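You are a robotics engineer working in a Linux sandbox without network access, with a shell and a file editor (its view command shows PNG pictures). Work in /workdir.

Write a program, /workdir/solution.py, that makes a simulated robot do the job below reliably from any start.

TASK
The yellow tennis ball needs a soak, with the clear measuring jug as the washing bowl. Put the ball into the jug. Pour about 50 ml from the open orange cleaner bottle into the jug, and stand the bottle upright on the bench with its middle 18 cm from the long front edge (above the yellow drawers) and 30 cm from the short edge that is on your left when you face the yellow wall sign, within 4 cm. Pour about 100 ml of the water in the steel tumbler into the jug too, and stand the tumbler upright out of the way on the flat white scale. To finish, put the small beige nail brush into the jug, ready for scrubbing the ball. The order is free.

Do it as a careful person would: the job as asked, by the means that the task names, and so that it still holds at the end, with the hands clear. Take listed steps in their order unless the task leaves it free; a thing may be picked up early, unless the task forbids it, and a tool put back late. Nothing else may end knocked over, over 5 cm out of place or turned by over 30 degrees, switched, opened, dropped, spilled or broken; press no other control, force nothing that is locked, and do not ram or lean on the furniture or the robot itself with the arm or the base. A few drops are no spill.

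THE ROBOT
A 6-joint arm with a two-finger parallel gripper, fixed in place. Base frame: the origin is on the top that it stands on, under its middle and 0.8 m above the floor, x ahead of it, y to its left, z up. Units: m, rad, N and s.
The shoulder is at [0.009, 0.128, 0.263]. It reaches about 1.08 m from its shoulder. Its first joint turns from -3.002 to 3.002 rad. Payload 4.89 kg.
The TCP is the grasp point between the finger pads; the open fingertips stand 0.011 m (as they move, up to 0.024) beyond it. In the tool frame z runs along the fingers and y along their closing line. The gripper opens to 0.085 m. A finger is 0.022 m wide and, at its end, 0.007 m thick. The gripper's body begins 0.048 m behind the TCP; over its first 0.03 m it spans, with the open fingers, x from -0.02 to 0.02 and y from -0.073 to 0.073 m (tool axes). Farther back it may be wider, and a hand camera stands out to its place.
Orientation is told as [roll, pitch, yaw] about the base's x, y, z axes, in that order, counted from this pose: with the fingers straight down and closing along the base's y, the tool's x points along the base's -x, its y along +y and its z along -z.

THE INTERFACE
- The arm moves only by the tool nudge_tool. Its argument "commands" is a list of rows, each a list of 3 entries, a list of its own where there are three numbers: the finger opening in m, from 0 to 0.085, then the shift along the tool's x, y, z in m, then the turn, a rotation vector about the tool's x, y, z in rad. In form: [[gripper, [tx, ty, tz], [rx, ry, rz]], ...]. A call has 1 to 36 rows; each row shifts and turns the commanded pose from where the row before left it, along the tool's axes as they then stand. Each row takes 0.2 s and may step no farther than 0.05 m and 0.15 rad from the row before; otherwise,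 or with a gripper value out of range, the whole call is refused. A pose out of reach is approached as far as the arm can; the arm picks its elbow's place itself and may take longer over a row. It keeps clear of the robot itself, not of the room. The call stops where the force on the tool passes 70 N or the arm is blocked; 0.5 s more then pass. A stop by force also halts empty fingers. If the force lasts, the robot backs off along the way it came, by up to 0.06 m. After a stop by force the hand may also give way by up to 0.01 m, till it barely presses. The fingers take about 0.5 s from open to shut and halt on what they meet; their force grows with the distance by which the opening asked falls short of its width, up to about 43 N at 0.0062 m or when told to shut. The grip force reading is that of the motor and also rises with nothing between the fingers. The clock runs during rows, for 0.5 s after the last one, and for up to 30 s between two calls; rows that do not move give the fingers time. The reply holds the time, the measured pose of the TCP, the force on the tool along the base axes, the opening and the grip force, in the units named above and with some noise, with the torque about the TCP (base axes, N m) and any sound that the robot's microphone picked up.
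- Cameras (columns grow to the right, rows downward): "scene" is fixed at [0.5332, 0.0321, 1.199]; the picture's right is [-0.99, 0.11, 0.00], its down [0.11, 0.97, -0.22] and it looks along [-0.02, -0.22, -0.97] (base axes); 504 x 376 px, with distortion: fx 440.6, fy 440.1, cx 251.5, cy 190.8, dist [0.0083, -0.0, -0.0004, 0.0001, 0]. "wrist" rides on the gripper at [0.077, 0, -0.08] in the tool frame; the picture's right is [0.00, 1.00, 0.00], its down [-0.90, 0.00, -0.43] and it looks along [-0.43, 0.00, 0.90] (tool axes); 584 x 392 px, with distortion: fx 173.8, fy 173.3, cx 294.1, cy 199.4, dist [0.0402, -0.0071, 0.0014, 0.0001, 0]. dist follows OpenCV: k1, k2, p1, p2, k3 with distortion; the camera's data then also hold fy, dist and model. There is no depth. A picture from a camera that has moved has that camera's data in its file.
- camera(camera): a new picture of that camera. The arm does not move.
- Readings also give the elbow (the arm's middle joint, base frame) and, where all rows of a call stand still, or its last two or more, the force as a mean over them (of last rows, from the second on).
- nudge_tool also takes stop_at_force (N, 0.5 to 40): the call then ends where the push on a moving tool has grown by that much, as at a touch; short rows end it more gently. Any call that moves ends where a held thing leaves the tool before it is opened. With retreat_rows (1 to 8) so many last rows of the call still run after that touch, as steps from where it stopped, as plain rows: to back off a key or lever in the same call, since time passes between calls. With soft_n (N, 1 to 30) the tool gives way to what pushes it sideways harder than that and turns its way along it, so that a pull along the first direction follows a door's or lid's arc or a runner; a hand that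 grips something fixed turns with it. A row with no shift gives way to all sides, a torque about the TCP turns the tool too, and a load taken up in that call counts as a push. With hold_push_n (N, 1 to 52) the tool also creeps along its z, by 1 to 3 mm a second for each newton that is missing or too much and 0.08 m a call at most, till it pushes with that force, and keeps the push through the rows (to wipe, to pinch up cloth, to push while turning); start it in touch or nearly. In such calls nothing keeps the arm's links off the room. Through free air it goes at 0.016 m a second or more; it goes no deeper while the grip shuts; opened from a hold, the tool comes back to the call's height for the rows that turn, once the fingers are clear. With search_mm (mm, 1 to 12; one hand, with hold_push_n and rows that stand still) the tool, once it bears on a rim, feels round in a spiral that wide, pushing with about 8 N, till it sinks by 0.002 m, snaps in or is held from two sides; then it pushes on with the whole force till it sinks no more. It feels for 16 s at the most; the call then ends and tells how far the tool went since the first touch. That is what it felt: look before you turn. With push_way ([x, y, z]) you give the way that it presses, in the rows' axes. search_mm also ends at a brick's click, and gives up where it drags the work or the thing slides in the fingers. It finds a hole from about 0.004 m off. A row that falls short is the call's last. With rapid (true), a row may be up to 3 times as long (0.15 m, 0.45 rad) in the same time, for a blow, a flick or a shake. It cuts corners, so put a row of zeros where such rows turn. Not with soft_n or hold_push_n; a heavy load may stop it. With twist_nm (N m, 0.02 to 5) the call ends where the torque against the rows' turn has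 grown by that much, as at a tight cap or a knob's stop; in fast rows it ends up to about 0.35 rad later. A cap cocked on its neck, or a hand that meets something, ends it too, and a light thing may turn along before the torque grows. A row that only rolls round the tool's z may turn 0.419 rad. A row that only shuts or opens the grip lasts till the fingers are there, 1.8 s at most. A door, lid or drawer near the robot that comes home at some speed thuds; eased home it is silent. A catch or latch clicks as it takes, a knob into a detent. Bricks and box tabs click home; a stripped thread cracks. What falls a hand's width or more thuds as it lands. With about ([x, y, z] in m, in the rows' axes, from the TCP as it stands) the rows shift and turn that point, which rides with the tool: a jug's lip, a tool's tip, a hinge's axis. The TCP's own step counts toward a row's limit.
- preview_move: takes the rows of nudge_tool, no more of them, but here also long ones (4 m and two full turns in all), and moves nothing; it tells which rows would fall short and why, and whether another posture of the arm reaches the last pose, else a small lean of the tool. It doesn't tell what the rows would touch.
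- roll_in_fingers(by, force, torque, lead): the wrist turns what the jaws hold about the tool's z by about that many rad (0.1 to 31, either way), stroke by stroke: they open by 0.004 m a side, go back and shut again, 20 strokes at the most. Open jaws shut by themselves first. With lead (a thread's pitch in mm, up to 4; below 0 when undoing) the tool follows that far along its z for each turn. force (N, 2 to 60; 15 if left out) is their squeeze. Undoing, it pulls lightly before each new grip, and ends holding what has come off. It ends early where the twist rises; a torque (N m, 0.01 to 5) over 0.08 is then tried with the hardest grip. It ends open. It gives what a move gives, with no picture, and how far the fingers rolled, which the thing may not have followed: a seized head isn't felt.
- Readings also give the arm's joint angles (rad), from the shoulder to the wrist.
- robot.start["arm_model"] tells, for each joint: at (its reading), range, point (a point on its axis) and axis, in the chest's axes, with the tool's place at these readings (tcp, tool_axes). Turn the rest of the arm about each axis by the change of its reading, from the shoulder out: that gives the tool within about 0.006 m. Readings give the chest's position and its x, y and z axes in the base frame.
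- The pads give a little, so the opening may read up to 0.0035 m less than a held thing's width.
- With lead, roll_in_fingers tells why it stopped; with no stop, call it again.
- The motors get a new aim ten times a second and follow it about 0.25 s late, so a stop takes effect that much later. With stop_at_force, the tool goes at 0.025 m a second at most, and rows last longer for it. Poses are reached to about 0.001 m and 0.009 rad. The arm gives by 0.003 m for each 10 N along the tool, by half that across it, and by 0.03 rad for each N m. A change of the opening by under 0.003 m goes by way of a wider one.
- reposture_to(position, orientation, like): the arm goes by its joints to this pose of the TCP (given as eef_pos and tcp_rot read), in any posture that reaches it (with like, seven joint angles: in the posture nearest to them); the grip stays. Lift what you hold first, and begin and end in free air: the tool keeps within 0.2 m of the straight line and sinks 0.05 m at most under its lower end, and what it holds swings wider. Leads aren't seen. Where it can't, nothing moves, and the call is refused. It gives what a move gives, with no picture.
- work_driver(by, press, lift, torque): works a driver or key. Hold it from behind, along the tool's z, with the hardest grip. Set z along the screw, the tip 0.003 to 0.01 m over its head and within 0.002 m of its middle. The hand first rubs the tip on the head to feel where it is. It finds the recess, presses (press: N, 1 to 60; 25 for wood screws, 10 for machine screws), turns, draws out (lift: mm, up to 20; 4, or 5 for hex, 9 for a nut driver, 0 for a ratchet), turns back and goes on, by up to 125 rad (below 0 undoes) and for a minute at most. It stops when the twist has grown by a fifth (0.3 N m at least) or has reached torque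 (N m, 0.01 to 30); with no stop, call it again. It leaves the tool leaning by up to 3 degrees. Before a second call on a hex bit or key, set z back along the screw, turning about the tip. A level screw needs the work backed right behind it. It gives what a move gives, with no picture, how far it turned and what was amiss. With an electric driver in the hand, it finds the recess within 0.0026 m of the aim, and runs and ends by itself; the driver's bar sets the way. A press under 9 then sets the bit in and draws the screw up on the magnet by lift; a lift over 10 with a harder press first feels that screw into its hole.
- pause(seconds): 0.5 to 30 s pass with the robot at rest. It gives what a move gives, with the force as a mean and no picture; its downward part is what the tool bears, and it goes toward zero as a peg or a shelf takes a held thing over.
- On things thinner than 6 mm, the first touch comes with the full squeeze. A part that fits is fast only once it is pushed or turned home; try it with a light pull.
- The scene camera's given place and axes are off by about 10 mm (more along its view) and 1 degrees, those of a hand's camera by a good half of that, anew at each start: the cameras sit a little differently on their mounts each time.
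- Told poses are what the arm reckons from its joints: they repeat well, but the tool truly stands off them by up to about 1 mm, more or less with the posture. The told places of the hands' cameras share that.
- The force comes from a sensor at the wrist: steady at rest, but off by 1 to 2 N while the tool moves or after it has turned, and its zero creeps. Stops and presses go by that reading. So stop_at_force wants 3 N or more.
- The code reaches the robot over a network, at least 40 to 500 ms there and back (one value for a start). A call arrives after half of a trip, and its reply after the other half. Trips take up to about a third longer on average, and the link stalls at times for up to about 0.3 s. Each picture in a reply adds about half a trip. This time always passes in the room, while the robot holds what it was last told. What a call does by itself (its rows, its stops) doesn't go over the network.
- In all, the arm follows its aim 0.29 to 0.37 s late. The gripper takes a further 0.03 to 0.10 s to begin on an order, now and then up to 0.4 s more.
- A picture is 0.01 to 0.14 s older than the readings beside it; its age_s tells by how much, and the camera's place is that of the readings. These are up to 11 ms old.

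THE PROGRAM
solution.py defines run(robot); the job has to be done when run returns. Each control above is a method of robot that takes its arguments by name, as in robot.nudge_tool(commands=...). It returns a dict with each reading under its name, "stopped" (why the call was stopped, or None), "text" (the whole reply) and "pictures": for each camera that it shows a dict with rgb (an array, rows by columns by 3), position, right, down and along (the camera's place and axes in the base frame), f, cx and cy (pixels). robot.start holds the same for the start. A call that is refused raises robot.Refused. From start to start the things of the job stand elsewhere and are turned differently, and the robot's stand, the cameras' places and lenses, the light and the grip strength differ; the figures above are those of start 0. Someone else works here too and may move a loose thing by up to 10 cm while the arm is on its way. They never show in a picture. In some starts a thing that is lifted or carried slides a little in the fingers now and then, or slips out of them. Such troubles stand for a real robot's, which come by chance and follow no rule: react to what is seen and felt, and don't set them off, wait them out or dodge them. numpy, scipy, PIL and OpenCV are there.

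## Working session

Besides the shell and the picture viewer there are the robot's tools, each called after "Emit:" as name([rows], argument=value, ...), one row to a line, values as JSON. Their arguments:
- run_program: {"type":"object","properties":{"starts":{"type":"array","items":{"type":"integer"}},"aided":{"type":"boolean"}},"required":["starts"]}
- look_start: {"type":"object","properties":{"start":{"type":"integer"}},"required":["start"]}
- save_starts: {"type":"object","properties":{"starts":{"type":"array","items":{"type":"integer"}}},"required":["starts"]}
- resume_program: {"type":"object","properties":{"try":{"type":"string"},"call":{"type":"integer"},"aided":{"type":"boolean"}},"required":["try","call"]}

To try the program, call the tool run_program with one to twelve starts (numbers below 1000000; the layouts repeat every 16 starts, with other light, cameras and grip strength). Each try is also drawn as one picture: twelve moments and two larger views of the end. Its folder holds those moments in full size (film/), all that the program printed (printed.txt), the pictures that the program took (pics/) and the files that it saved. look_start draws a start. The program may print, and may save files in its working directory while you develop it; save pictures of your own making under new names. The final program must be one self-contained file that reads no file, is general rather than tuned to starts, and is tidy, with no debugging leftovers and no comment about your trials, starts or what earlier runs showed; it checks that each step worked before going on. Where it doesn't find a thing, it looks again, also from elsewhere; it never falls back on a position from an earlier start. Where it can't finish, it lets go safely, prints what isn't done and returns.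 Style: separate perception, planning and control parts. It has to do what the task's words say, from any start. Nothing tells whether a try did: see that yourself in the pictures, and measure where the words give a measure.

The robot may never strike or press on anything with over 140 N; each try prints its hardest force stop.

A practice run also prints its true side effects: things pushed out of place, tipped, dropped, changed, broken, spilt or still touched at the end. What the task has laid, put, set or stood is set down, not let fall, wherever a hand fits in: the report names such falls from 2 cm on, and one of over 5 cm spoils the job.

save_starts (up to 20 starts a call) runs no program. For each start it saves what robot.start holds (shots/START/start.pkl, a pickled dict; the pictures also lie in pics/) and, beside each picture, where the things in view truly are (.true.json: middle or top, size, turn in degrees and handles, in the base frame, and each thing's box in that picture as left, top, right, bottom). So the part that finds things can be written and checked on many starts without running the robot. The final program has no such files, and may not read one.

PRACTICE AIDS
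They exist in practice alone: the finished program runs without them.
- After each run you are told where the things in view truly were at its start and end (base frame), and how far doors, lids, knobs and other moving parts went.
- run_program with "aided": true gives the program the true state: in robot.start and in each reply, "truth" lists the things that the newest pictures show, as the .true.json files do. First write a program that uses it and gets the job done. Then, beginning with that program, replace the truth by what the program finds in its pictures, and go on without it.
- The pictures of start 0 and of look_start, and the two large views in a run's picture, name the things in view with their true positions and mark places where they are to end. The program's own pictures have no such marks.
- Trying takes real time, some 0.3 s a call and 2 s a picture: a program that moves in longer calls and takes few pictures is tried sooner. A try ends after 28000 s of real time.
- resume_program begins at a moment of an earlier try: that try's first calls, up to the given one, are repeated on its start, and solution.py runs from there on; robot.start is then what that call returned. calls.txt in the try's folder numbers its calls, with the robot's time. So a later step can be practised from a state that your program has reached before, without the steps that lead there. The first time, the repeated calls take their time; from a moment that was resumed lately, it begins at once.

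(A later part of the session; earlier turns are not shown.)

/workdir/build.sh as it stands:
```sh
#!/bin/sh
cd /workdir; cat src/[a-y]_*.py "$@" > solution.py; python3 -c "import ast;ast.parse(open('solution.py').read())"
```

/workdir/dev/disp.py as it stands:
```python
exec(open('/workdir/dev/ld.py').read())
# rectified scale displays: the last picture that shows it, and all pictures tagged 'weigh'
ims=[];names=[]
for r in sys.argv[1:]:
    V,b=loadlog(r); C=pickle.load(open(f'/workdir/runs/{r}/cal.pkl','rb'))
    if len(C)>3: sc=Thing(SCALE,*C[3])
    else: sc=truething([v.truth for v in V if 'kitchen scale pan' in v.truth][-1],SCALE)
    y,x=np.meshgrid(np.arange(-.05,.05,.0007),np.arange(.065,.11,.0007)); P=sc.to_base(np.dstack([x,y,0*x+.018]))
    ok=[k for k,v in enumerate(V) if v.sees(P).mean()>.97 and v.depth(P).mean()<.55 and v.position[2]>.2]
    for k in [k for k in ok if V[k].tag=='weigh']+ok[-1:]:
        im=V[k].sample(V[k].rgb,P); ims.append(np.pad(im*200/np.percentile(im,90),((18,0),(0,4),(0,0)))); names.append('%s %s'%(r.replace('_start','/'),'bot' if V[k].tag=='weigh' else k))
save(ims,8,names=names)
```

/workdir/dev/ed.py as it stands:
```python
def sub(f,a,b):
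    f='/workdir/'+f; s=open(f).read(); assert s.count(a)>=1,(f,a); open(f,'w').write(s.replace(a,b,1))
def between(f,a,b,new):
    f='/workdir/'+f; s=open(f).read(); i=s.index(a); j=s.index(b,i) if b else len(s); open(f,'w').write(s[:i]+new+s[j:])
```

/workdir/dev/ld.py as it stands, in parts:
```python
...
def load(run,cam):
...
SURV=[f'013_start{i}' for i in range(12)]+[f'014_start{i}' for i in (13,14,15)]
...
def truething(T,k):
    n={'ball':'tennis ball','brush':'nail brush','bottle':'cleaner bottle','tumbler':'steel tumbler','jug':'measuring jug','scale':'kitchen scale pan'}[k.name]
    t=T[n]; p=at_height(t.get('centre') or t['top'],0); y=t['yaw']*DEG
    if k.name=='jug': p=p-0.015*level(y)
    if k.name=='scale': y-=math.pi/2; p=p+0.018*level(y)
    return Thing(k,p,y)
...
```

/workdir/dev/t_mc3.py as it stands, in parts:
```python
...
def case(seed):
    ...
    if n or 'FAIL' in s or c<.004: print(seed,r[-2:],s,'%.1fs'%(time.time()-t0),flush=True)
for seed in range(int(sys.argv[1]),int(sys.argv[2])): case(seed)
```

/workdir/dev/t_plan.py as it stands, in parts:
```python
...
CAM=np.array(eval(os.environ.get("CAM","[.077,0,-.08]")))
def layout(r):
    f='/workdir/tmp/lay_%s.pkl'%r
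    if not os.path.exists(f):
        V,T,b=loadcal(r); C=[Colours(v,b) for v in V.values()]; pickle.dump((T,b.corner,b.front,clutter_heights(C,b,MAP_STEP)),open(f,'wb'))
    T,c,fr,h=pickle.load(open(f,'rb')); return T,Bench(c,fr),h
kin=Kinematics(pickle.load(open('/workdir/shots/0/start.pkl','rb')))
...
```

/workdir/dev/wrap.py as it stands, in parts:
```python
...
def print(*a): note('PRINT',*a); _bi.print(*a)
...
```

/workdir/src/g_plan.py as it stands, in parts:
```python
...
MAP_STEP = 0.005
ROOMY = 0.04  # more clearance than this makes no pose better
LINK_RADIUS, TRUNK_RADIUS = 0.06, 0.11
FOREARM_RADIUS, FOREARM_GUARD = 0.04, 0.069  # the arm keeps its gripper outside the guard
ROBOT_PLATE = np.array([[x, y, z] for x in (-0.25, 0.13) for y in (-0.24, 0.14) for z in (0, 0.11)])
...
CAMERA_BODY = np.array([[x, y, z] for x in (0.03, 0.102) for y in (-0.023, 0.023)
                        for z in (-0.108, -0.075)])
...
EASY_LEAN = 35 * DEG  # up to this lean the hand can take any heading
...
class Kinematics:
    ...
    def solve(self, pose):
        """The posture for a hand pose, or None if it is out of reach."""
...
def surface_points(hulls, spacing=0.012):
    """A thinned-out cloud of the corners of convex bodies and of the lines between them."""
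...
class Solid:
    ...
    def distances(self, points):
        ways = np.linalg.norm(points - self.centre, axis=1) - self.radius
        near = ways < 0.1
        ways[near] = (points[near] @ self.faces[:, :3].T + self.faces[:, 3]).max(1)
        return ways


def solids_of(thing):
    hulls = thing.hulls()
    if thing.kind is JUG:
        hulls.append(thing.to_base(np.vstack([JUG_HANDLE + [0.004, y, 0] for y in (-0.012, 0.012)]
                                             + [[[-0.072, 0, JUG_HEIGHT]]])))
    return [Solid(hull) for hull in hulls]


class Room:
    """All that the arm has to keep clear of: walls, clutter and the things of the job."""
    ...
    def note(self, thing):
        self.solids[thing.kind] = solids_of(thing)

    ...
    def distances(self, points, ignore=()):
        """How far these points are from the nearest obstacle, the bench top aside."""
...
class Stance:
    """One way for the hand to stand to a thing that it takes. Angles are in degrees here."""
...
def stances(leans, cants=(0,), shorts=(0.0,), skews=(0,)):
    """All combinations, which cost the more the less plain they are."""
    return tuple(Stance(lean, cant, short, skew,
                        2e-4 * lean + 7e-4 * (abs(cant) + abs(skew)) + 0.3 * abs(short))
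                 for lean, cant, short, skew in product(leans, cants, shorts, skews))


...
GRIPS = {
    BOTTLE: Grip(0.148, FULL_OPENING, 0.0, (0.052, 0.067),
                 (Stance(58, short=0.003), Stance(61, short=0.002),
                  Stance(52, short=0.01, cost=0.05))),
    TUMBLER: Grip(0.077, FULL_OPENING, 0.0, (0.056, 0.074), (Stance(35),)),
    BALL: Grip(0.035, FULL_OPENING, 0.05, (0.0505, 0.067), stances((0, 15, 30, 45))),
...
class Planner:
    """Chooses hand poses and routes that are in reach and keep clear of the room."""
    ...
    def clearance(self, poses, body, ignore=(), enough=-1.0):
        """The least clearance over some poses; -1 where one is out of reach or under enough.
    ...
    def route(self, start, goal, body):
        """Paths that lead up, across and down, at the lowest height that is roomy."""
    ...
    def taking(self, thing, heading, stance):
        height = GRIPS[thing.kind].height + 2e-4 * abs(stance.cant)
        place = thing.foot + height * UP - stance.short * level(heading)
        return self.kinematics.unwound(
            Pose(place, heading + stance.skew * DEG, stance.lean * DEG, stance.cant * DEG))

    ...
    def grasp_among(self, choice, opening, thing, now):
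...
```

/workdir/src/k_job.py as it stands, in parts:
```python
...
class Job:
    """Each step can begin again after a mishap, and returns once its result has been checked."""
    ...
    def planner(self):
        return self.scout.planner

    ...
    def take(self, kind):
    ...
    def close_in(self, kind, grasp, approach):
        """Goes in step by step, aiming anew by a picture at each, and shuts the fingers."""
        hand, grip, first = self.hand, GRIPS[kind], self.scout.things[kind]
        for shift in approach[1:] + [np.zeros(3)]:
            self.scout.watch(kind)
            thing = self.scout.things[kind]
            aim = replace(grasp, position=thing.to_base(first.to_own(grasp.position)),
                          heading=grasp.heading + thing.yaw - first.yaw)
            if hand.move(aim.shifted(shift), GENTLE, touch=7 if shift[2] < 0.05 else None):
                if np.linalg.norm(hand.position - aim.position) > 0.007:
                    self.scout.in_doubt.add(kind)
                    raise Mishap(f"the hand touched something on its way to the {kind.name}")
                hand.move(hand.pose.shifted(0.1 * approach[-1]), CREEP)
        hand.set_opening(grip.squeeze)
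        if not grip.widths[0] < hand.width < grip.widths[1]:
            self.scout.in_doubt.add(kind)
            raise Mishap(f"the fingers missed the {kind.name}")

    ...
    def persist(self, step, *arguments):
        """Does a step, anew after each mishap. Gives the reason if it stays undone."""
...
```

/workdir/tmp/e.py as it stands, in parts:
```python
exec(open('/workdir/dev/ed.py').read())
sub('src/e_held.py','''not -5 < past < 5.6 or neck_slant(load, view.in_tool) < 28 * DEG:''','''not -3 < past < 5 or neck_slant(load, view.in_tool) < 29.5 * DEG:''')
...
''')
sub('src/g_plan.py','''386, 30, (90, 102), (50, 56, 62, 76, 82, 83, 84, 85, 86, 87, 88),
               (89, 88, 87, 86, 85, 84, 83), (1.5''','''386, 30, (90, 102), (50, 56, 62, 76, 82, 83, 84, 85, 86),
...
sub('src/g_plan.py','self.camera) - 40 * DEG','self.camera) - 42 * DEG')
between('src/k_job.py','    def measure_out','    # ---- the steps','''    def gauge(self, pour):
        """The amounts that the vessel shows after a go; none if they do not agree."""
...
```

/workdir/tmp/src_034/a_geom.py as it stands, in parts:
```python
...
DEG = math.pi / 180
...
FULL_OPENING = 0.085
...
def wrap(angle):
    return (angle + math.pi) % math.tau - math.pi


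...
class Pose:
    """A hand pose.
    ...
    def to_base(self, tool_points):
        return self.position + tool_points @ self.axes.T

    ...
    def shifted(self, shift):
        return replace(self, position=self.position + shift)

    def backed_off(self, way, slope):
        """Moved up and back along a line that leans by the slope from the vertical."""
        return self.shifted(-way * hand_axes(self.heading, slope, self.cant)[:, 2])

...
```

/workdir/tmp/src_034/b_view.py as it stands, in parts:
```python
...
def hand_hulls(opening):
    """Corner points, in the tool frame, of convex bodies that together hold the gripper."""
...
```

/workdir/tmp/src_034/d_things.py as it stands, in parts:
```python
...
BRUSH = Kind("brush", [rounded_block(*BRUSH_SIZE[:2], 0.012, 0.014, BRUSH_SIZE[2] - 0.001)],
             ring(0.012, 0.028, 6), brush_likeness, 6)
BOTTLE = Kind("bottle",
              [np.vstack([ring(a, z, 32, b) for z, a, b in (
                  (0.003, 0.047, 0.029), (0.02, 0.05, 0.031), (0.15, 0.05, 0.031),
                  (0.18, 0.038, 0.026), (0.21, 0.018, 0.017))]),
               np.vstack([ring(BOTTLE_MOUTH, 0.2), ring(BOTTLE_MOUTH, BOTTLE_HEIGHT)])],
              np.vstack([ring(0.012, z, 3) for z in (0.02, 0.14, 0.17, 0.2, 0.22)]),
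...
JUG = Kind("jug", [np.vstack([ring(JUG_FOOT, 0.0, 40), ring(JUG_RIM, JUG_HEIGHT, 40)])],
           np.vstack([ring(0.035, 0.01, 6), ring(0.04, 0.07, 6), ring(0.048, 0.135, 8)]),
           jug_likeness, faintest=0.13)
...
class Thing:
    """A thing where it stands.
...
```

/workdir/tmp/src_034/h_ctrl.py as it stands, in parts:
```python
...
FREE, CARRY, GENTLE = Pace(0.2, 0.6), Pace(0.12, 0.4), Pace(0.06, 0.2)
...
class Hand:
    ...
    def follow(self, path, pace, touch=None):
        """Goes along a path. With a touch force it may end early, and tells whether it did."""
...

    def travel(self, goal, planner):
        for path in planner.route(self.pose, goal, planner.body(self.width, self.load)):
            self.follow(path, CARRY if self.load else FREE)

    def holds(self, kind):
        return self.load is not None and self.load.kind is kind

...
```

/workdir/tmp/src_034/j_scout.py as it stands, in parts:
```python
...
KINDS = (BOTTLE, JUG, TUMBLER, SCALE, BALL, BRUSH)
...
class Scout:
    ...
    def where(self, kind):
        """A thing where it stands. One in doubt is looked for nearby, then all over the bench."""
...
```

View /workdir/runs/035_start100/film.png

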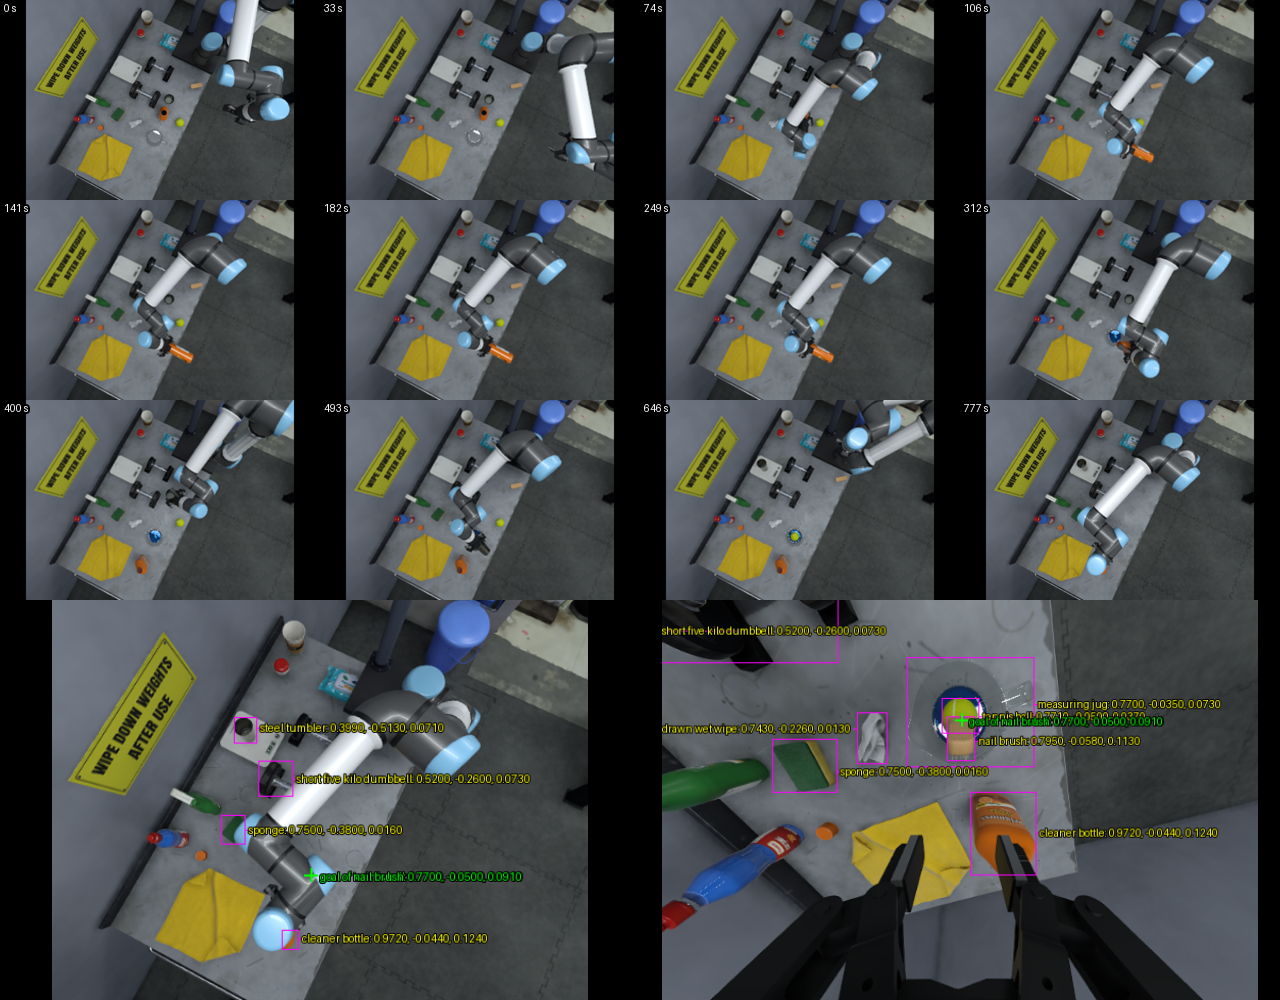

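```bash
cd /workdir && cat > dev/x10.py <<'EOF'


def run(robot):
    job = Job(robot)
    print(job.persist(job.scout.survey))
    plain = GRIPS[BRUSH]
    for st in (Stance(58,0,0,32), Stance(58,-12,0,-32), Stance(45,0,.02,-32), Stance(45,12,0,32), Stance(30,0,0,-16), Stance(0,0,0,32), Stance(58,-12,.02,-32), Stance(58,0,0,16)):
        GRIPS[BRUSH] = replace(plain, stances=(), last_resorts=(st,))
        try:
            job.take(BRUSH)
        except Failure as e:
            print(st, 'FAIL', e); continue
        w = job.hand.width
        GRIPS[BRUSH] = plain
        r = job.persist(job.put_back)
        was = job.scout.things[BRUSH]
        job.scout.in_doubt.add(BRUSH)
        t = job.scout.where(BRUSH)
        print(st.lean, st.cant, st.short, st.skew, 'width %.4f' % w, r, 'off', ((t.foot-was.foot)[:2]*1000).round(), round(wrap(2*(t.yaw-was.yaw))/2/DEG))
EOF
./build.sh dev/x10.py dev/wrap.py && echo built
cat > dev/t_mc4.py <<'EOF'
src=open('/workdir/dev/t_mc3.py').read().rsplit("for seed in",1)[0]
exec(src)
GRIPS[BOTTLE]=replace(GRIPS[BOTTLE],last_resorts=stances((52,),(0,),(.01,),(16,-16)))
for seed in (33,82,247,262,337): case(seed)
T,b,h=layout(SURV[4]); room=Room(b,h*0,[]); P=Planner(kin,room,CAM)
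t=Thing(BOTTLE,np.array([.6,0,0]),0.); S=solids_of(t)
body=surface_points(hand_hulls(.085)+[CAMERA_BODY],.003)
for st in GRIPS[BOTTLE].stances+GRIPS[BOTTLE].last_resorts:
    p=P.taking(t,0.,st)
    print(st,[round(1e3*min(s.distances(p.backed_off(w,sl).to_base(body)).min() for s in S for w in np.arange(0,.1,.004)),1) for sl in (EASY_LEAN,p.lean/3)])
EOF
python3 dev/t_mc4.py
```

```text
built
33 t3  | h1 l52 c20 | h70 l58 c27 0.8s
82 t7  | h3 l52 c39 | h100 l61 c28 0.8s
247 t7  | h-1 l52 c37 | h100 l61 c36 0.8s
262 t7  | h-7 l52 c34 | h90 l61 c23 0.8s
337 t7  | h-5 l52 c30 | h90 l61 c18 0.7s
Stance(lean=58, cant=0.0, short=0.003, skew=0.0, cost=0.0) [np.float64(4.9), np.float64(4.9)]
Stance(lean=61, cant=0.0, short=0.002, skew=0.0, cost=0.0) [np.float64(5.0), np.float64(5.0)]
Stance(lean=52, cant=0.0, short=0.01, skew=0.0, cost=0.05) [np.float64(8.5), np.float64(8.5)]
Stance(lean=52, cant=0, short=0.01, skew=16, cost=0.0246) [np.float64(7.3), np.float64(7.3)]
Stance(lean=52, cant=0, short=0.01, skew=-16, cost=0.0246) [np.float64(7.3), np.float64(7.3)]
```

Emit:
run_program(starts=[6,11])

```text
start 6: the program ran to its end; ended at 499 s after 247 calls; force stops 0; side effects: none; picture: runs/036_start6/film.png
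truly, at the start (base frame, m): tennis ball middle [0.599, 0.073, 0.033], turned -124.0 degrees; measuring jug middle [0.77, -0.035, 0.073], turned 90.0 degrees; cleaner bottle middle [0.588, -0.053, 0.124], turned -149.0 degrees; cleaning bench top top [0.58, -0.24, 0.0], turned 90.0 degrees; steel tumbler middle [0.458, -0.071, 0.053], turned 80.0 degrees; kitchen scale pan top [0.4, -0.518, 0.018], turned -180.0 degrees; nail brush middle [0.433, 0.113, 0.017], turned -153.0 degrees; short five kilo dumbbell middle [0.52, -0.26, 0.073], turned -180.0 degrees; spray bottle trigger middle [0.72, -0.483, 0.225], turned to -0.0 degrees (shut 0.0, open 20.0); kitchen scale tare button middle [0.345, -0.414, 0.019], slid to -0.0 (shut 0.0, open 0.002); short two and a half kilo dumbbell middle [0.28, -0.26, 0.059], turned -180.0 degrees; kitchen scale middle [0.4, -0.5, 0.009], turned -180.0 degrees; surface spray bottle middle [0.72, -0.52, 0.135], turned -90.0 degrees
truly, at the end (base frame, m): tennis ball middle [0.599, 0.073, 0.033], turned -124.0 degrees; measuring jug middle [0.77, -0.035, 0.073], turned 90.0 degrees; cleaner bottle middle [0.588, -0.053, 0.124], turned -149.0 degrees; cleaning bench top top [0.58, -0.24, 0.0], turned 90.0 degrees; steel tumbler middle [0.458, -0.071, 0.053], turned 80.0 degrees; kitchen scale pan top [0.4, -0.518, 0.018], turned -180.0 degrees; nail brush middle [0.406, 0.077, 0.017], turned -120.0 degrees; short five kilo dumbbell middle [0.52, -0.26, 0.073], turned -180.0 degrees
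truly, parts that move: spray bottle trigger turns from 0 (shut) to 20 (open) degrees: -0 at the start, -0 to -0 on the way, -0 at the end; kitchen scale tare button slides from 0 (shut) to 2 (open) mm: -0 at the start, -0 to -0 on the way, -0 at the end; dial turns from 0 (shut) to 355 (open) degrees: 0 at the start, 0 to 0 on the way, 0 at the end; bench wipes pack lid turns from 0 (shut) to 150 (open) degrees: -0 at the start, -0 to -0 on the way, -0 at the end; middle bench drawer slides from 0 (shut) to 360 (open) mm: 0 at the start, 0 to 0 on the way, 0 at the end; right bench drawer slides from 0 (shut) to 360 (open) mm: 0 at the start, 0 to 0 on the way, 0 at the end
None
58 0 0 32 width 0.0359 None off [ -8. -12.] -1
58 -12 0 -32 width 0.0377 None off [-3. -3.] 0
Stance(lean=45, cant=0, short=0.02, skew=-32, cost=0.0) FAIL there is no room to take the brush
45 12 0 32 width 0.0377 None off [-6. -8.] 0
30 0 0 -16 width 0.0359 None off [-1. -0.] 1
0 0 0 32 width 0.0359 None off [-1. -3.] 0
58 -12 0.02 -32 width 0.0377 None off [-13. -12.] 3
58 0 0 16 width 0.0359 None off [-4. -5.] 0

start 11: the program ran to its end; ended at 396 s after 189 calls; force stops 1, the hardest at 78 N; side effects: none; picture: runs/036_start11/film.png
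truly, at the start (base frame, m): tennis ball middle [0.782, 0.11, 0.033], turned 16.0 degrees; measuring jug middle [0.771, -0.055, 0.073], turned 32.0 degrees; cleaner bottle middle [0.585, -0.08, 0.124], turned 104.0 degrees; cleaning bench top top [0.58, -0.24, 0.0], turned 90.0 degrees; steel tumbler middle [0.375, 0.047, 0.053], turned 173.0 degrees; kitchen scale pan top [0.4, -0.518, 0.018], turned -180.0 degrees; nail brush middle [0.601, 0.063, 0.017], turned 174.0 degrees; short two and a half kilo dumbbell middle [0.28, -0.26, 0.059], turned -180.0 degrees; kitchen scale tare button middle [0.345, -0.414, 0.019], slid to -0.0 (shut 0.0, open 0.002); kitchen scale middle [0.4, -0.5, 0.009], turned -180.0 degrees; short five kilo dumbbell middle [0.52, -0.26, 0.073], turned -180.0 degrees; spray bottle trigger middle [0.72, -0.483, 0.225], turned to -0.0 degrees (shut 0.0, open 20.0); dial middle [0.08, -0.53, 0.048], turned to 0.0 degrees (shut 0.0, open 355.0)
truly, at the end (base frame, m): tennis ball middle [0.782, 0.11, 0.033], turned 16.0 degrees; measuring jug middle [0.784, -0.063, 0.073], turned 30.0 degrees; cleaner bottle middle [0.584, -0.081, 0.124], turned 106.0 degrees; cleaning bench top top [0.58, -0.24, 0.0], turned 90.0 degrees; steel tumbler middle [0.375, 0.047, 0.053], turned 173.0 degrees; kitchen scale pan top [0.4, -0.518, 0.018], turned -180.0 degrees; nail brush middle [0.609, 0.019, 0.017], turned -76.0 degrees; short five kilo dumbbell middle [0.52, -0.26, 0.073], turned -180.0 degrees; drawn wet wipe middle [0.743, -0.226, 0.013], its own corners [[0.76, -0.233, 0.0], [0.734, -0.197, 0.001], [0.758, -0.276, 0.002], [0.797, -0.239, 0.0]], 19% lying open
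truly, parts that move: kitchen scale tare button slides from 0 (shut) to 2 (open) mm: -0 at the start, -0 to -0 on the way, -0 at the end; spray bottle trigger turns from 0 (shut) to 20 (open) degrees: -0 at the start, -0 to -0 on the way, -0 at the end; dial turns from 0 (shut) to 355 (open) degrees: 0 at the start, 0 to 0 on the way, 0 at the end; bench wipes pack lid turns from 0 (shut) to 150 (open) degrees: -0 at the start, -0 to -0 on the way, -0 at the end; middle bench drawer slides from 0 (shut) to 360 (open) mm: 0 at the start, 0 to 0 on the way, 0 at the end
None
58 0 0 32 width 0.0360 None off [-3. -3.] 0
Stance(lean=58, cant=-12, short=0, skew=-32, cost=0.0) FAIL stopped in row 6: the force on the tool passed its limit at 78 N (the readings are from after the stop); the commanded pose is now the measured one
45 0 0.02 -32 width 0.0360 None off [-10.  -9.] 0
Stance(lean=45, cant=12, short=0, skew=32, cost=0.0) FAIL the brush slipped out of the fingers
Stance(lean=30, cant=0, short=0, skew=-16, cost=0.0) FAIL the brush does not show where it was
0 0 0 32 width 0.0360 None off [-0.  0.] -1
58 -12 0.02 -32 width 0.0365 None off [  3. -11.] 4
Stance(lean=58, cant=0, short=0, skew=16, cost=0.0) FAIL there is no room to take the brush
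```

```bash
cd /workdir && grep -v "watch\|found" runs/036_start11/notes.txt | cut -c1-220; ls runs/036_start11/film
```

```text
 45.4 c23 #11 PRINT None
 45.4 c23 #11 grasp brush [206.1  58.    0. ] [ 0.  0. 32.]
 73.4 c33 #15 width 0.036 22.7
 73.4 c33 #15 track lean 58.0 tilt 0.2 [ 0.  0. 32.] None 
 80.7 c35 #15 set_down [220.  58.   0.] [0. 0. 0.] z 32
 83.3 c36 #15 track lean 58.0 tilt 0.3 [ 0.  0. 32.] None 
 86.1 c37 #15 track lean 58.0 tilt 0.3 [ 0.  0. 32.] None 
 88.4 c38 #15 track lean 58.0 tilt 0.1 [ 0.  0. 32.] None 
 98.0 c41 #15 touch stopped in row 7: the force on the tool changed by as much as was aske [601.9  63.6  31.4] [ 0.3 -0.3  0.7]
 99.5 c42 #15 touch stopped in row 4: the force on the tool changed by as much as was aske [601.9  63.6  31.4] [ 0.3 -0.7  0.9]
 99.5 c42 #15 felt -0.6
120.9 c55 #21 PRINT 58 0 0 32 width 0.0360 None off [-3. -3.] 0
120.9 c55 #21 grasp brush [188.4  58.  -12. ] [ 0.   0.  34.4]
129.6 c59 #22 STOPPED stopped in row 6: the force on the tool passed its limit at 78 N (the  [668.   54.  138.1] [-0.2  0.5  0.4]
133.6 c61 #22 PRINT Stance(lean=58, cant=-12, short=0, skew=-32, cost=0.0) FAIL stopped in row 6: the force on the tool passed its limit at 78 N (the readings are from after the stop); the commanded pose is now the measu
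133.6 c61 #22 grasp brush [188.1  45.    0. ] [15.3 12.9 32. ]
152.3 c72 #26 width 0.036 22.8
152.3 c72 #26 track lean 45.0 tilt 0.3 [-17.   0.  32.] None 
159.6 c74 #26 set_down [220.  45.   0.] [0. 0. 0.] z 32
163.0 c75 #26 track lean 45.0 tilt 0.2 [-17.   0.  32.] None 
165.8 c76 #26 track lean 45.0 tilt 0.2 [-17.   0.  32.] None 
168.0 c77 #26 track lean 45.0 tilt 0.4 [-17.   0.  32.] None 
177.7 c80 #26 touch stopped in row 7: the force on the tool changed by as much as was aske [613.2  72.   32. ] [1.3 0.7 0.1]
179.2 c81 #26 touch stopped in row 4: the force on the tool changed by as much as was aske [613.2  72.   31.9] [0.8 0.1 0.1]
179.2 c81 #26 felt -0.1
200.2 c94 #32 PRINT 45 0 0.02 -32 width 0.0360 None off [-10.  -9.] 0
200.2 c94 #32 grasp brush [252.4  45.   12. ] [ 0.   0.  34.4]
217.6 c104 #36 width 0.0377 22.9
217.6 c104 #36 track lean 45.0 tilt 12.2 [ 0.   0.  34.4] None 
223.3 c106 #36 STOPPED stopped in row 9: the held thing left the tool; the commanded pose is  [590.7  52.8 125.7] [-0.6 -0.3  0.1]
225.0 c107 #36 PRINT Stance(lean=45, cant=12, short=0, skew=32, cost=0.0) FAIL the brush slipped out of the fingers
225.0 c107 #36 grasp brush [203.9  30.    0. ] [ 0.  0. 32.]
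230.2 c110 #37 PRINT Stance(lean=30, cant=0, short=0, skew=-16, cost=0.0) FAIL the brush does not show where it was
244.1 c121 #43 grasp brush [59.2  0.   0. ] [ 0.  0. 32.]
265.6 c131 #47 width 0.036 22.9
265.6 c131 #47 track lean 0.0 tilt 0.3 [ 0.  0. 32.] None 
272.9 c133 #47 set_down [60.  0.  0.] [-9.  15.6  0. ] z 32
279.9 c136 #47 track lean 0.0 tilt 0.5 [ 0.  0. 32.] None 
282.7 c137 #47 track lean 0.0 tilt 0.3 [ 0.  0. 32.] None 
285.0 c138 #47 track lean 0.0 tilt 0.2 [ 0.  0. 32.] None 
294.3 c141 #47 touch stopped in row 6: the force on the tool changed by as much as was aske [605.6  30.3  32.4] [ 0.3 -0.2  0.1]
295.9 c142 #47 touch stopped in row 4: the force on the tool changed by as much as was aske [605.7  30.3  32.4] [0.7 0.5 0.7]
295.9 c142 #47 felt 0.4
317.1 c155 #53 PRINT 0 0 0 32 width 0.0360 None off [-0.  0.] -1
317.1 c155 #53 grasp brush [206.9  58.  -12. ] [10.3 17.1 34.4]
340.1 c165 #57 width 0.0365 22.2
340.1 c165 #57 track lean 58.0 tilt 11.9 [-17.   -0.   34.4] None 
347.4 c167 #57 set_down [280.  58.   0.] [0. 0. 0.] z 34.4
358.6 c170 #57 track lean 58.0 tilt 0.4 [-17.   -0.   34.4] None 
361.4 c171 #57 track lean 58.0 tilt 0.3 [-17.   -0.   34.4] None 
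363.6 c172 #57 track lean 58.0 tilt 0.3 [-17.   -0.   34.4] None 
373.1 c175 #57 touch stopped in row 6: the force on the tool changed by as much as was aske [604.1  46.   36.4] [0.6 1.2 0.2]
374.5 c176 #57 touch stopped in row 4: the force on the tool changed by as much as was aske [604.1  46.1  36.2] [-0.5 -0.2  0.6]
374.5 c176 #57 felt 1.8
395.9 c189 #63 PRINT 58 -12 0.02 -32 width 0.0365 None off [  3. -11.] 4
395.9 c189 #63 PRINT Stance(lean=58, cant=0, short=0, skew=16, cost=0.0) FAIL there is no room to take the brush
395.9 c189 #63 cpu 20.3
00_0s.png
01_26s.png
02_59s.png
03_77s.png
04_101s.png
05_125s.png
06_160s.png
07_189s.png
08_238s.png
09_280s.png
10_347s.png
11_396s.png
```

View /workdir/runs/036_start11/film.png

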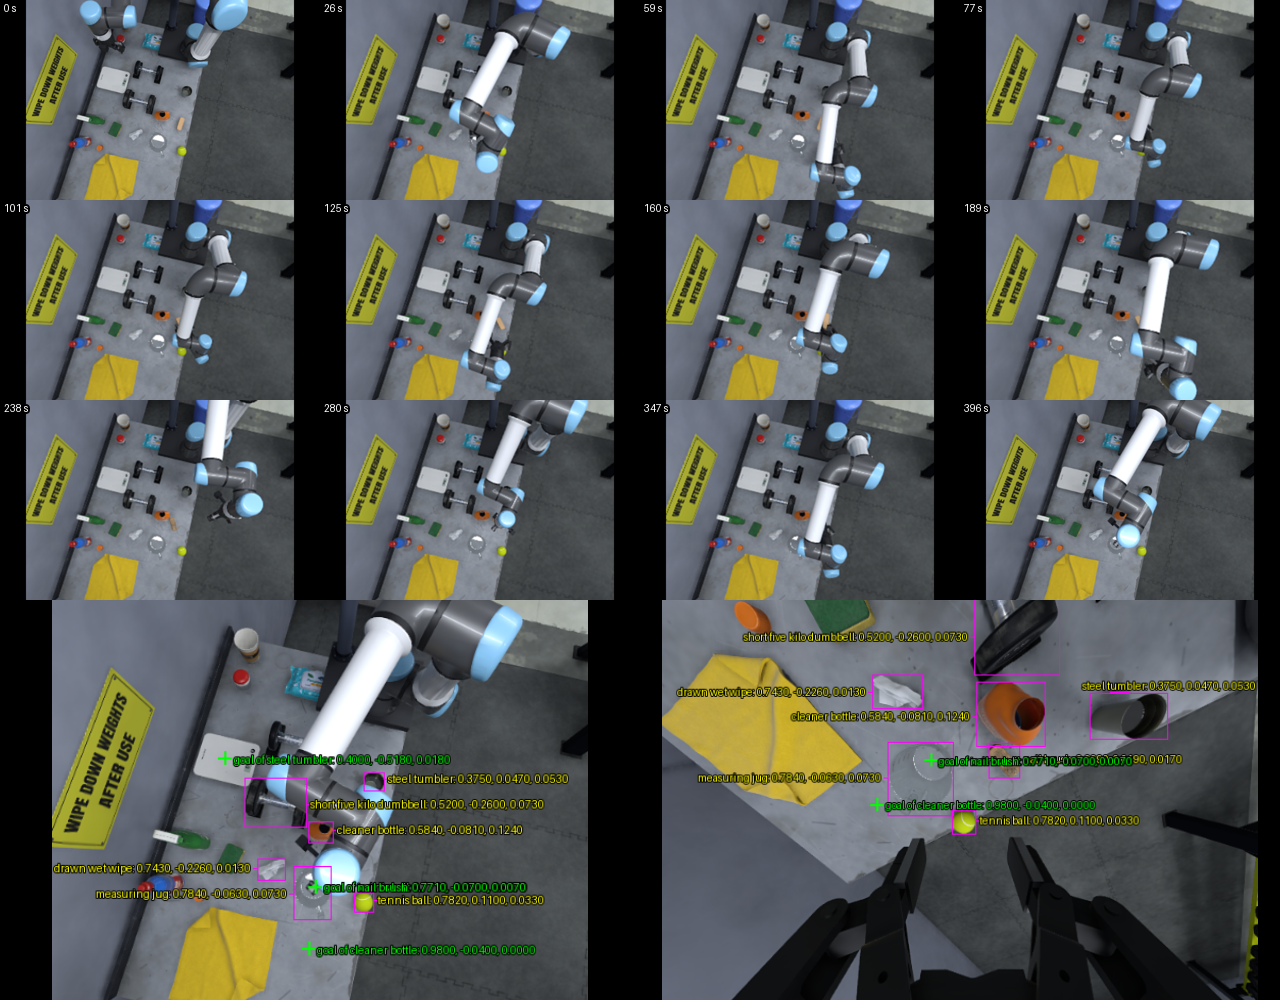

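```bash
cd /workdir && sed -n 56,63p runs/036_start11/calls.txt; grep -n "c5[5-9] \|c60 \|c61 " runs/036_start11/notes.txt | cut -c1-150; cat > dev/t_hit.py <<'EOF'
exec(open('/workdir/dev/t_plan.py').read().split("if __name__")[0])
T,b,h=layout(SURV[11]); th={k:truething(T,k) for k in KINDS}; room=Room(b,h,th.values()); P=Planner(kin,room,CAM)
t=Thing(BRUSH,np.array([.598,.061,0]),220.4*DEG); room.note(t)
st=Stance(58,-12,0,-32); g,ap,op=P.grasp_among((st,),.085,t,Pose(np.array([.6,0,.45]),math.pi,.4))
print(g,[a.round(3) for a in ap]); body=P.body(.085)
for s in ap+[ap[-1]*.5,ap[-1]*0]:
    p=g.shifted(s); po=kin.solve(p); pts=p.to_base(body)
    dl=room.distances(po.links)-LINK_RADIUS; db=room.distances(pts,[BRUSH]); dj=min(x.distances(po.links).min() for x in room.solids[JUG])-LINK_RADIUS
    print(p.position.round(3),'body %.0f'%(db.min()*1e3),body[db.argmin()].round(3),'links %.0f'%(dl.min()*1e3),dl.argmin(),po.links[dl.argmin()].round(3),'jug-links %.0f'%(dj*1e3),'chain',po.links[-4:].round(3).tolist())
EOF
python3 dev/t_hit.py; python3 -c "
import pickle,numpy as np
s=pickle.load(open('/workdir/shots/0/start.pkl','rb')); 
for k,v in s['arm_model'].items(): print(k,np.round(v,3).tolist())"
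```

```text
56 125.5 s nudge_tool
57 127.3 s nudge_tool
58 127.5 s camera
59 129.6 s nudge_tool
60 132.0 s nudge_tool
61 133.6 s nudge_tool
62 135.7 s nudge_tool
63 137.7 s nudge_tool
26:120.9 c55 #21 found brush [598.4  60.8] 40.4 0.712 5
27:120.9 c55 #21 PRINT 58 0 0 32 width 0.0360 None off [-3. -3.] 0
28:120.9 c55 #21 grasp brush [188.4  58.  -12. ] [ 0.   0.  34.4]
29:127.3 c58 #22 watch brush [0.5 0.4] -0.853 0.552
30:127.3 c58 #22 watch brush [0.6 0.2] 0.474 0.552
31:129.6 c59 #22 STOPPED stopped in row 6: the force on the tool passed its limit at 78 N (the  [668.   54.  138.1] [-0.2  0.5  0.4]
32:133.6 c61 #22 PRINT Stance(lean=58, cant=-12, short=0, skew=-32, cost=0.0) FAIL stopped in row 6: the force on the tool passed its limit at 78 N (t
33:133.6 c61 #22 grasp brush [188.1  45.    0. ] [15.3 12.9 32. ]
Pose(position=array([0.598 , 0.061 , 0.0344]), heading=3.288200310757317, lean=1.0122909661567112, cant=-0.20943951023931956) [array([ 0.083, -0.012,  0.112]), array([ 0.058, -0.008,  0.079]), array([ 0.037, -0.005,  0.05 ]), array([ 0.019, -0.003,  0.025])]
[0.681 0.049 0.147] body -6 [-0.014 -0.075 -0.035] links 40 13 [ 0.829 -0.009  0.357] jug-links 40 chain [[0.823, -0.075, 0.357], [0.836, 0.058, 0.357], [0.888, 0.053, 0.272], [0.811, 0.051, 0.225]]
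[0.656 0.053 0.113] body -5 [-0.014 -0.069 -0.094] links -3 27 [0.786 0.055 0.192] jug-links -3 chain [[0.798, -0.072, 0.324], [0.811, 0.061, 0.324], [0.863, 0.056, 0.238], [0.786, 0.055, 0.192]]
[0.635 0.056 0.085] body 5 [-0.003 -0.069 -0.094] links -1 27 [0.765 0.058 0.164] jug-links -1 chain [[0.778, -0.069, 0.296], [0.79, 0.064, 0.296], [0.842, 0.059, 0.21], [0.765, 0.058, 0.164]]
[0.617 0.058 0.06 ] body 20 [-0.014 -0.069 -0.094] links 4 23 [0.759 0.061 0.146] jug-links 4 chain [[0.759, -0.067, 0.27], [0.772, 0.067, 0.27], [0.824, 0.062, 0.185], [0.747, 0.061, 0.138]]
[0.607 0.06  0.047] body 27 [-0.014 -0.069 -0.094] links 5 3 [0.814 0.063 0.172] jug-links 5 chain [[0.75, -0.065, 0.258], [0.762, 0.068, 0.258], [0.814, 0.063, 0.172], [0.737, 0.062, 0.126]]
[0.598 0.061 0.034] body 36 [-0.014 -0.069 -0.094] links 7 14 [0.779 0.067 0.203] jug-links 7 chain [[0.741, -0.064, 0.245], [0.753, 0.069, 0.245], [0.805, 0.065, 0.16], [0.728, 0.063, 0.113]]
at [0.379, 0.124, 0.0, 1.405, 1.529, 1.57, 0.379]
range [[-2.967, 2.967], [-1.658, 1.955], [0.0, 0.0], [0.035, 2.862], [-1.152, 4.765], [-2.967, 2.967], [-3.054, 3.054]]
point [[0.06, 0.0, 0.0], [0.009, 0.128, 0.0], [0.009, 0.128, 0.0], [0.106, 0.026, 0.422], [0.47, 0.171, 0.438], [0.424, 0.289, 0.438], [0.516, 0.326, 0.338]]
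axis [[0.0, 0.0, 1.0], [-0.37, 0.929, 0.0], [0.0, 0.0, 0.0], [-0.37, 0.929, 0.0], [0.37, -0.929, 0.0], [-0.929, -0.37, 0.001], [-0.001, 0.001, -1.0]]Traceback (most recent call last):
  File "<string>", line 4, in <module>
    for k,v in s['arm_model'].items(): print(k,np.round(v,3).tolist())
                                               ~~~~~~~~^^^^^
    return _wrapfunc(a, 'round', decimals=decimals, out=out)
    return _wrapit(obj, method, *args, **kwds)
    result = getattr(arr, method)(*args, **kwds)
numpy._core._exceptions._UFuncOutputCastingError: Cannot cast ufunc 'multiply' output from dtype('float64') to dtype('bool') with casting rule 'same_kind'
```

View /workdir/runs/036_start11/film/05_125s.png

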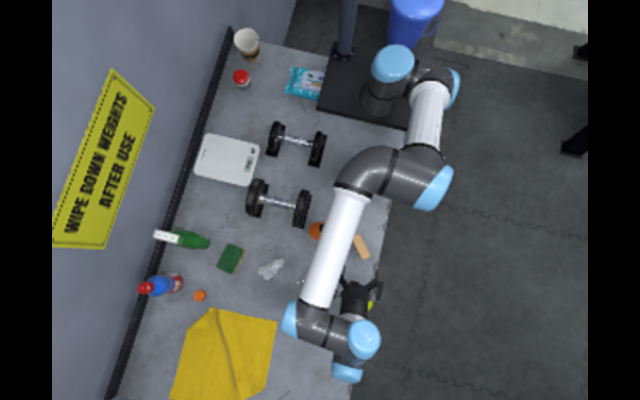

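```bash
cd /workdir && grep -o "grasp [a-z]* -\?[0-9]*\|pour [a-z]* -\?[0-9]*" tmp/mc.txt | sort | uniq -c | sort -k2,3 | tr '\n' ';'; echo; python3 - <<'EOF'
exec(open('dev/ed.py').read())
g='src/g_plan.py'
sub(g,'''                  Stance(52, short=0.01, cost=0.05))),''','''                  Stance(52, short=0.01, cost=0.05),
                  *(Stance(52, short=0.01, skew=skew, cost=0.055) for skew in (16, -16)))),''')
sub(g,'''ROOMY = 0.04  # more clearance than this makes no pose better
''','''ROOMY = 0.04  # more clearance than this makes no pose better
TIGHT = 0.008  # with less clearance than this the hand goes slowly
''')
h='src/h_ctrl.py'
between(h,'    def travel(self','    def holds',
'''    def travel(self, goal, planner):
        body, pace = planner.body(self.width, self.load), CARRY if self.load else FREE
        for path in planner.route(self.pose, goal, body):
            self.follow(path, GENTLE if planner.clearance(path, body) < TIGHT else pace)

''')
k='src/k_job.py'
sub(k,'touch=7 if shift[2] < 0.05 else None','touch=7')
EOF
(python3 dev/t_mc3.py 0 225 > tmp/m3a.txt & python3 dev/t_mc3.py 225 450 > tmp/m3b.txt; wait); cat tmp/m3a.txt tmp/m3b.txt | awk '{print}' | cut -c1-70 | paste - - | column -t -s $'\t'
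```

```text
      1 grasp bottle -4;      1 grasp bottle 2;      1 grasp bottle 4;      1 grasp bottle 6;      5 grasp bottle 5;     13 grasp bottle 0;      3 grasp brush -1;      7 grasp brush -2;bash: column: command not found
```

```bash
cd /workdir && cat tmp/m3a.txt tmp/m3b.txt | awk '{n=gsub(/\|/,"|"); if(n==1|| /FAIL/) print; else c++} END{print c" with a regrip"}'; cat tmp/m3a.txt tmp/m3b.txt | grep -c FAIL; grep "grasp b" tmp/mc.txt | cut -c1-90 | head -40; python3 dev/t_plan.py | cut -c1-230
```

```text
15 t0  | h261 l58 c2 0.1s
54 t9  | h114 l58 c2 0.1s
90 t0  | h65 l58 c-2 0.1s
95 t5  | h102 l61 c0 0.1s
105 t0  | h103 l61 c1 0.1s
119 15  | h77 l61 c-0 0.1s
128 t8  | h111 l61 c0 0.1s
138 t3  | h15 l58 c3 0.1s
143 t8  | h106 l61 c1 0.0s
150 t0  | h106 l58 c2 0.1s
165 t0  | h104 l58 c0 0.1s
195 t0  | h258 l58 c2 0.1s
209 15  | h69 l58 c-4 0.1s
224 15  | h63 l58 c1 0.1s
250 10  | h109 l61 c3 0.1s
265 10  | h108 l58 c2 0.1s
270 t0  | h269 l58 c2 0.0s
303 t3  | h-10 l58 c-1 0.1s
314 15  | h222 l58 c2 0.1s
373 14  | h101 l61 c-0 0.1s
402 13  | h94 l61 c3 0.1s
404 15  | h78 l58 c1 0.1s
435 t0  | h269 l58 c2 0.1s
31 with a regrip
0
8 t8 moved ball to [0.59 0.07] | grasp bottle 0 | set bottle -31 | set tumbler -28
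11 11 moved bottle to [ 0.63 -0.07] | grasp bottle 6 | set bottle -31 | set tumbler -28
53 t8 moved brush to [0.25 0.  ] | grasp bottle 0 | set bottle -31 | set tumbler -28
63 t3 moved jug to [0.79 0.03] | set bottle -31 | set tumbler -28 | grasp brush -2
68 t8 moved jug to [ 0.72 -0.14] | grasp bottle 0 | set bottle -31 | set tumbler -28
74 15 moved bottle to [ 0.63 -0.15] | grasp bottle 5 | set bottle -31 | set tumbler -28
78 t3 moved ball to [ 0.44 -0.01] | set bottle -31 | set tumbler -28 | grasp brush -1
83 t8 moved ball to [0.53 0.06] | grasp bottle 0 | set bottle -31 | set tumbler -28
98 t8 moved tumbler to [ 0.41 -0.02] | grasp bottle 0 | set bottle -31 | set tumbler -28
108 t3 moved bottle to [ 0.61 -0.01] | set bottle -31 | set tumbler -28 | grasp brush -2
113 t8 moved tumbler to [ 0.47 -0.01] | grasp bottle 0 | set bottle -31 | set tumbler -28
123 t3 moved bottle to [ 0.61 -0.03] | set bottle -31 | set tumbler -28 | grasp brush -2
128 t8 moved ball to [0.52 0.06] | grasp bottle 0 | set bottle -31 | set tumbler -28
138 t3 moved ball to [ 0.46 -0.03] | set bottle -31 | set tumbler -28 | grasp brush -1
143 t8 moved brush to [0.34 0.04] | grasp bottle 0 | set bottle -31 | set tumbler -28
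153 t3 moved ball to [0.58 0.08] | set bottle -31 | set tumbler -28 | grasp brush -2
158 t8 moved jug to [ 0.67 -0.12] | grasp bottle 0 | set bottle -31 | set tumbler -28
164 15 moved jug to [ 0.67 -0.02] | grasp bottle 5 | set bottle -31 | set tumbler -28
168 t3 moved jug to [ 0.8  -0.04] | set bottle -31 | set tumbler -28 | grasp brush -2
173 t8 moved brush to [ 0.24 -0.01] | grasp bottle 0 | set bottle -31 | set tumbler -28
186 t6 moved bottle to [ 0.65 -0.11] | grasp bottle -4 | set bottle -31 | set tumbler -28
187 t7 moved jug to [ 0.72 -0.04] | grasp bottle 5 | set bottle -31 | set tumbler -28
188 t8 moved jug to [ 0.8  -0.08] | grasp bottle 0 | set bottle -31 | set tumbler -28
198 t3 moved jug to [0.84 0.03] | set bottle -31 | set tumbler -28 | grasp brush -2
200 t5 moved bottle to [ 0.64 -0.04] | grasp bottle 4 | set bottle -31 | set tumbler -28
203 t8 moved tumbler to [ 0.48 -0.01] | grasp bottle 0 | set bottle -31 | set tumbler -28
212 t2 moved bottle to [ 0.6  -0.11] | grasp bottle 5 | set bottle -31 | set tumbler -28
213 t3 moved bottle to [ 0.65 -0.11] | set bottle -31 | set tumbler -28 | grasp brush -2
218 t8 moved jug to [ 0.78 -0.1 ] | grasp bottle 0 | set bottle -31 | set tumbler -28
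228 t3 moved ball to [0.46 0.01] | set bottle -31 | set tumbler -28 | grasp brush -1
231 t6 moved bottle to [ 0.64 -0.04] | grasp bottle 5 | set bottle -31 | set tumbler -28
233 t8 moved bottle to [ 0.6  -0.04] | grasp bottle 2 | set bottle -31 | set tumbler -28
t0 |bo 270 58 0 3 c33 p270 0.34 s 60 c47 0.34 |tu  90 35 0 0 c49 p 90 0.27 s-40 c38 0.36 |ba  20 30 0 0 c40 r 20 0.21 |br 105  0 0 20 c36 r110 0.23 4s
t1 |bo 102 58 0 3 c26 p100 0.34 s340 c21 0.34 |tu 320 35 0 0 c45 p320 0.25 s300 c40 0.27 |ba 230  0 0 0 c41 r230 0.21 |br 259  0 0 0 c45 r260 0.20 3s
t2 |bo 215 58 0 3 c24 p230 0.34 s 70 c59 0.34 |tu  90 35 0 0 c49 p 90 0.27 s220 c32 0.30 |ba 200  0 0 0 c43 r200 0.21 |br 200 15 24 20 c13 r200 0.21 3s
t3 |bo 192 61 0 2 c16 p270 0.34 s 60 c47 0.34 |tu 150 35 0 0 c49 p130 0.27 s-20 c21 0.27 |ba  20  0 0 0 c43 r 20 0.21 |br   6 15 -24 20 c 1 r 20 0.24 4s
t4 |bo 197 61 0 2 c17 p270 0.34 s 60 c48 0.34 |tu 240 35 0 0 c40 p240 0.27 s240 c41 0.27 |ba 240  0 0 0 c46 r240 0.21 |br 128 15 24 0 c55 r130 0.21 3s
t5 |bo 298 58 0 3 c41 p300 0.34 s 60 c46 0.34 |tu  70 35 0 0 c47 p 70 0.27 s230 c42 0.30 |ba 270 45 0 0 c40 r270 0.21 |br 227 30 0 0 c51 r230 0.20 3s
t6 |bo 211 58 0 3 c24 p260 0.34 s 60 c44 0.34 |tu 230 35 0 0 c40 p230 0.27 s200 c23 0.27 |ba 200  0 0 0 c41 r200 0.21 |br 207  0 0 0 c52 r210 0.20 3s
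t7 |bo 183 58 0 3 c24 p250 0.34 s 60 c46 0.34 |tu 110 35 0 0 c45 p110 0.27 s230 c42 0.30 |ba 210  0 0 0 c43 r210 0.21 |br 125  0 0 0 c49 r130 0.20 3s
t8 |bo 106 61 0 2 c-1 p110 0.34 s 70 c59 0.34 |tu 210 35 0 0 c40 p210 0.27 s230 c42 0.27 |ba 230  0 0 0 c50 r230 0.21 |br 272 58 0 0 c42 r270 0.20 3s
t9 |bo  90 61 0 2 c41 p 90 0.34 s 60 c46 0.34 |tu 160 35 0 0 c49 p120 0.27 s230 c42 0.27 |ba 230  0 0 0 c44 r230 0.21 |br 217  0 0 0 c52 r220 0.20 3s
10 |bo 270 58 0 3 c33 p270 0.34 s 70 c56 0.34 |tu 100 35 0 0 c49 p100 0.27 s-30 c22 0.27 |ba 120  0 0 0 c41 r120 0.21 |br  94  0 -12 20 c36 r 90 0.23 4s
11 |bo 104 61 0 2 c12 p100 0.34 s 60 c43 0.34 |tu  90 35 0 0 c49 p 90 0.27 s230 c42 0.27 |ba 210  0 0 0 c42 r210 0.21 |br 174  0 0 0 c40 r170 0.20 3s
13 |bo 270 58 0 3 c21 p270 0.34 s 60 c46 0.34 |tu 240 35 0 0 c13 p240 0.27 s240 c41 0.27 |ba 240  0 0 0 c41 r240 0.21 |br 227  0 0 0 c52 r230 0.20 3s
14 |bo 270 58 0 3 c33 p270 0.34 s 70 c56 0.34 |tu 240 35 0 0 c43 p240 0.27 s240 c41 0.30 |ba  10  0 0 0 c24 r 20 0.21 |br  45  0 0 0 c44 r 40 0.20 3s
15 |bo 235 61 0 2 c17 p240 0.34 s 70 c33 0.34 |tu 230 35 0 0 c42 p230 0.27 s260 c40 0.30 |ba 260  0 0 0 c46 r260 0.21 |br 246 58 0 0 c40 r250 0.32 3s
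```

```bash
cd /workdir && cat dev/weigh.py dev/xw.py dev/rep.sh; cat > dev/x11.py <<'EOF'


_grasp = Planner.grasp
_forced = []
def _forcing(self, thing, now):
    if thing.kind is BOTTLE and not _forced:
        _forced.append(1)
        return self.grasp_among(GRIPS[BOTTLE].stances[3:], FULL_OPENING, thing, now)
    return _grasp(self, thing, now)
Planner.grasp = _forcing
EOF
./build.sh dev/x11.py dev/weigh.py dev/xw.py dev/wrap.py && echo built
```

```text
def _weigh(job):
    """dev only: the bottle on the scale, and a picture of the display"""
    sc, hand = job.scout, job.hand
    job.take(BOTTLE)
    home = sc.things[BOTTLE].foot
    job.set_down(sc.where(SCALE).to_base(SCALE_PAN), SCALE)
    d = sc.things[SCALE].to_base(np.array([0.09, 0, 0.018]))
    for v in sc._views([d + 0.36 * UP, d + 0.42 * UP, d + 0.48 * UP] + list(d + ring(.08, .45, 4)), d + ring(0.04, 0, 8)):
        mark('weigh'); hand.look(); break
    return home

_pour0 = Job.pour
def _pour(self, dose):
    try: _pour0(self, dose)
    except Failure as e:
        if isinstance(e, Mishap) or dose is not CLEANER: raise
        print('FAILURE', e)
    if dose is CLEANER:
        self.persist(_weigh, self)
Job.pour = _pour
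#!/bin/sh
cd /workdir; python3 dev/disp.py "$@"; for s in "$@"; do echo == $s; grep -E "ACCOUNT|PRINT|STOPPED|heard|out of reach|LOST|Traceback" runs/$s/notes.txt | grep -v -E "PRINT (Poured|The job)" | cut -c1-140; done
built
```

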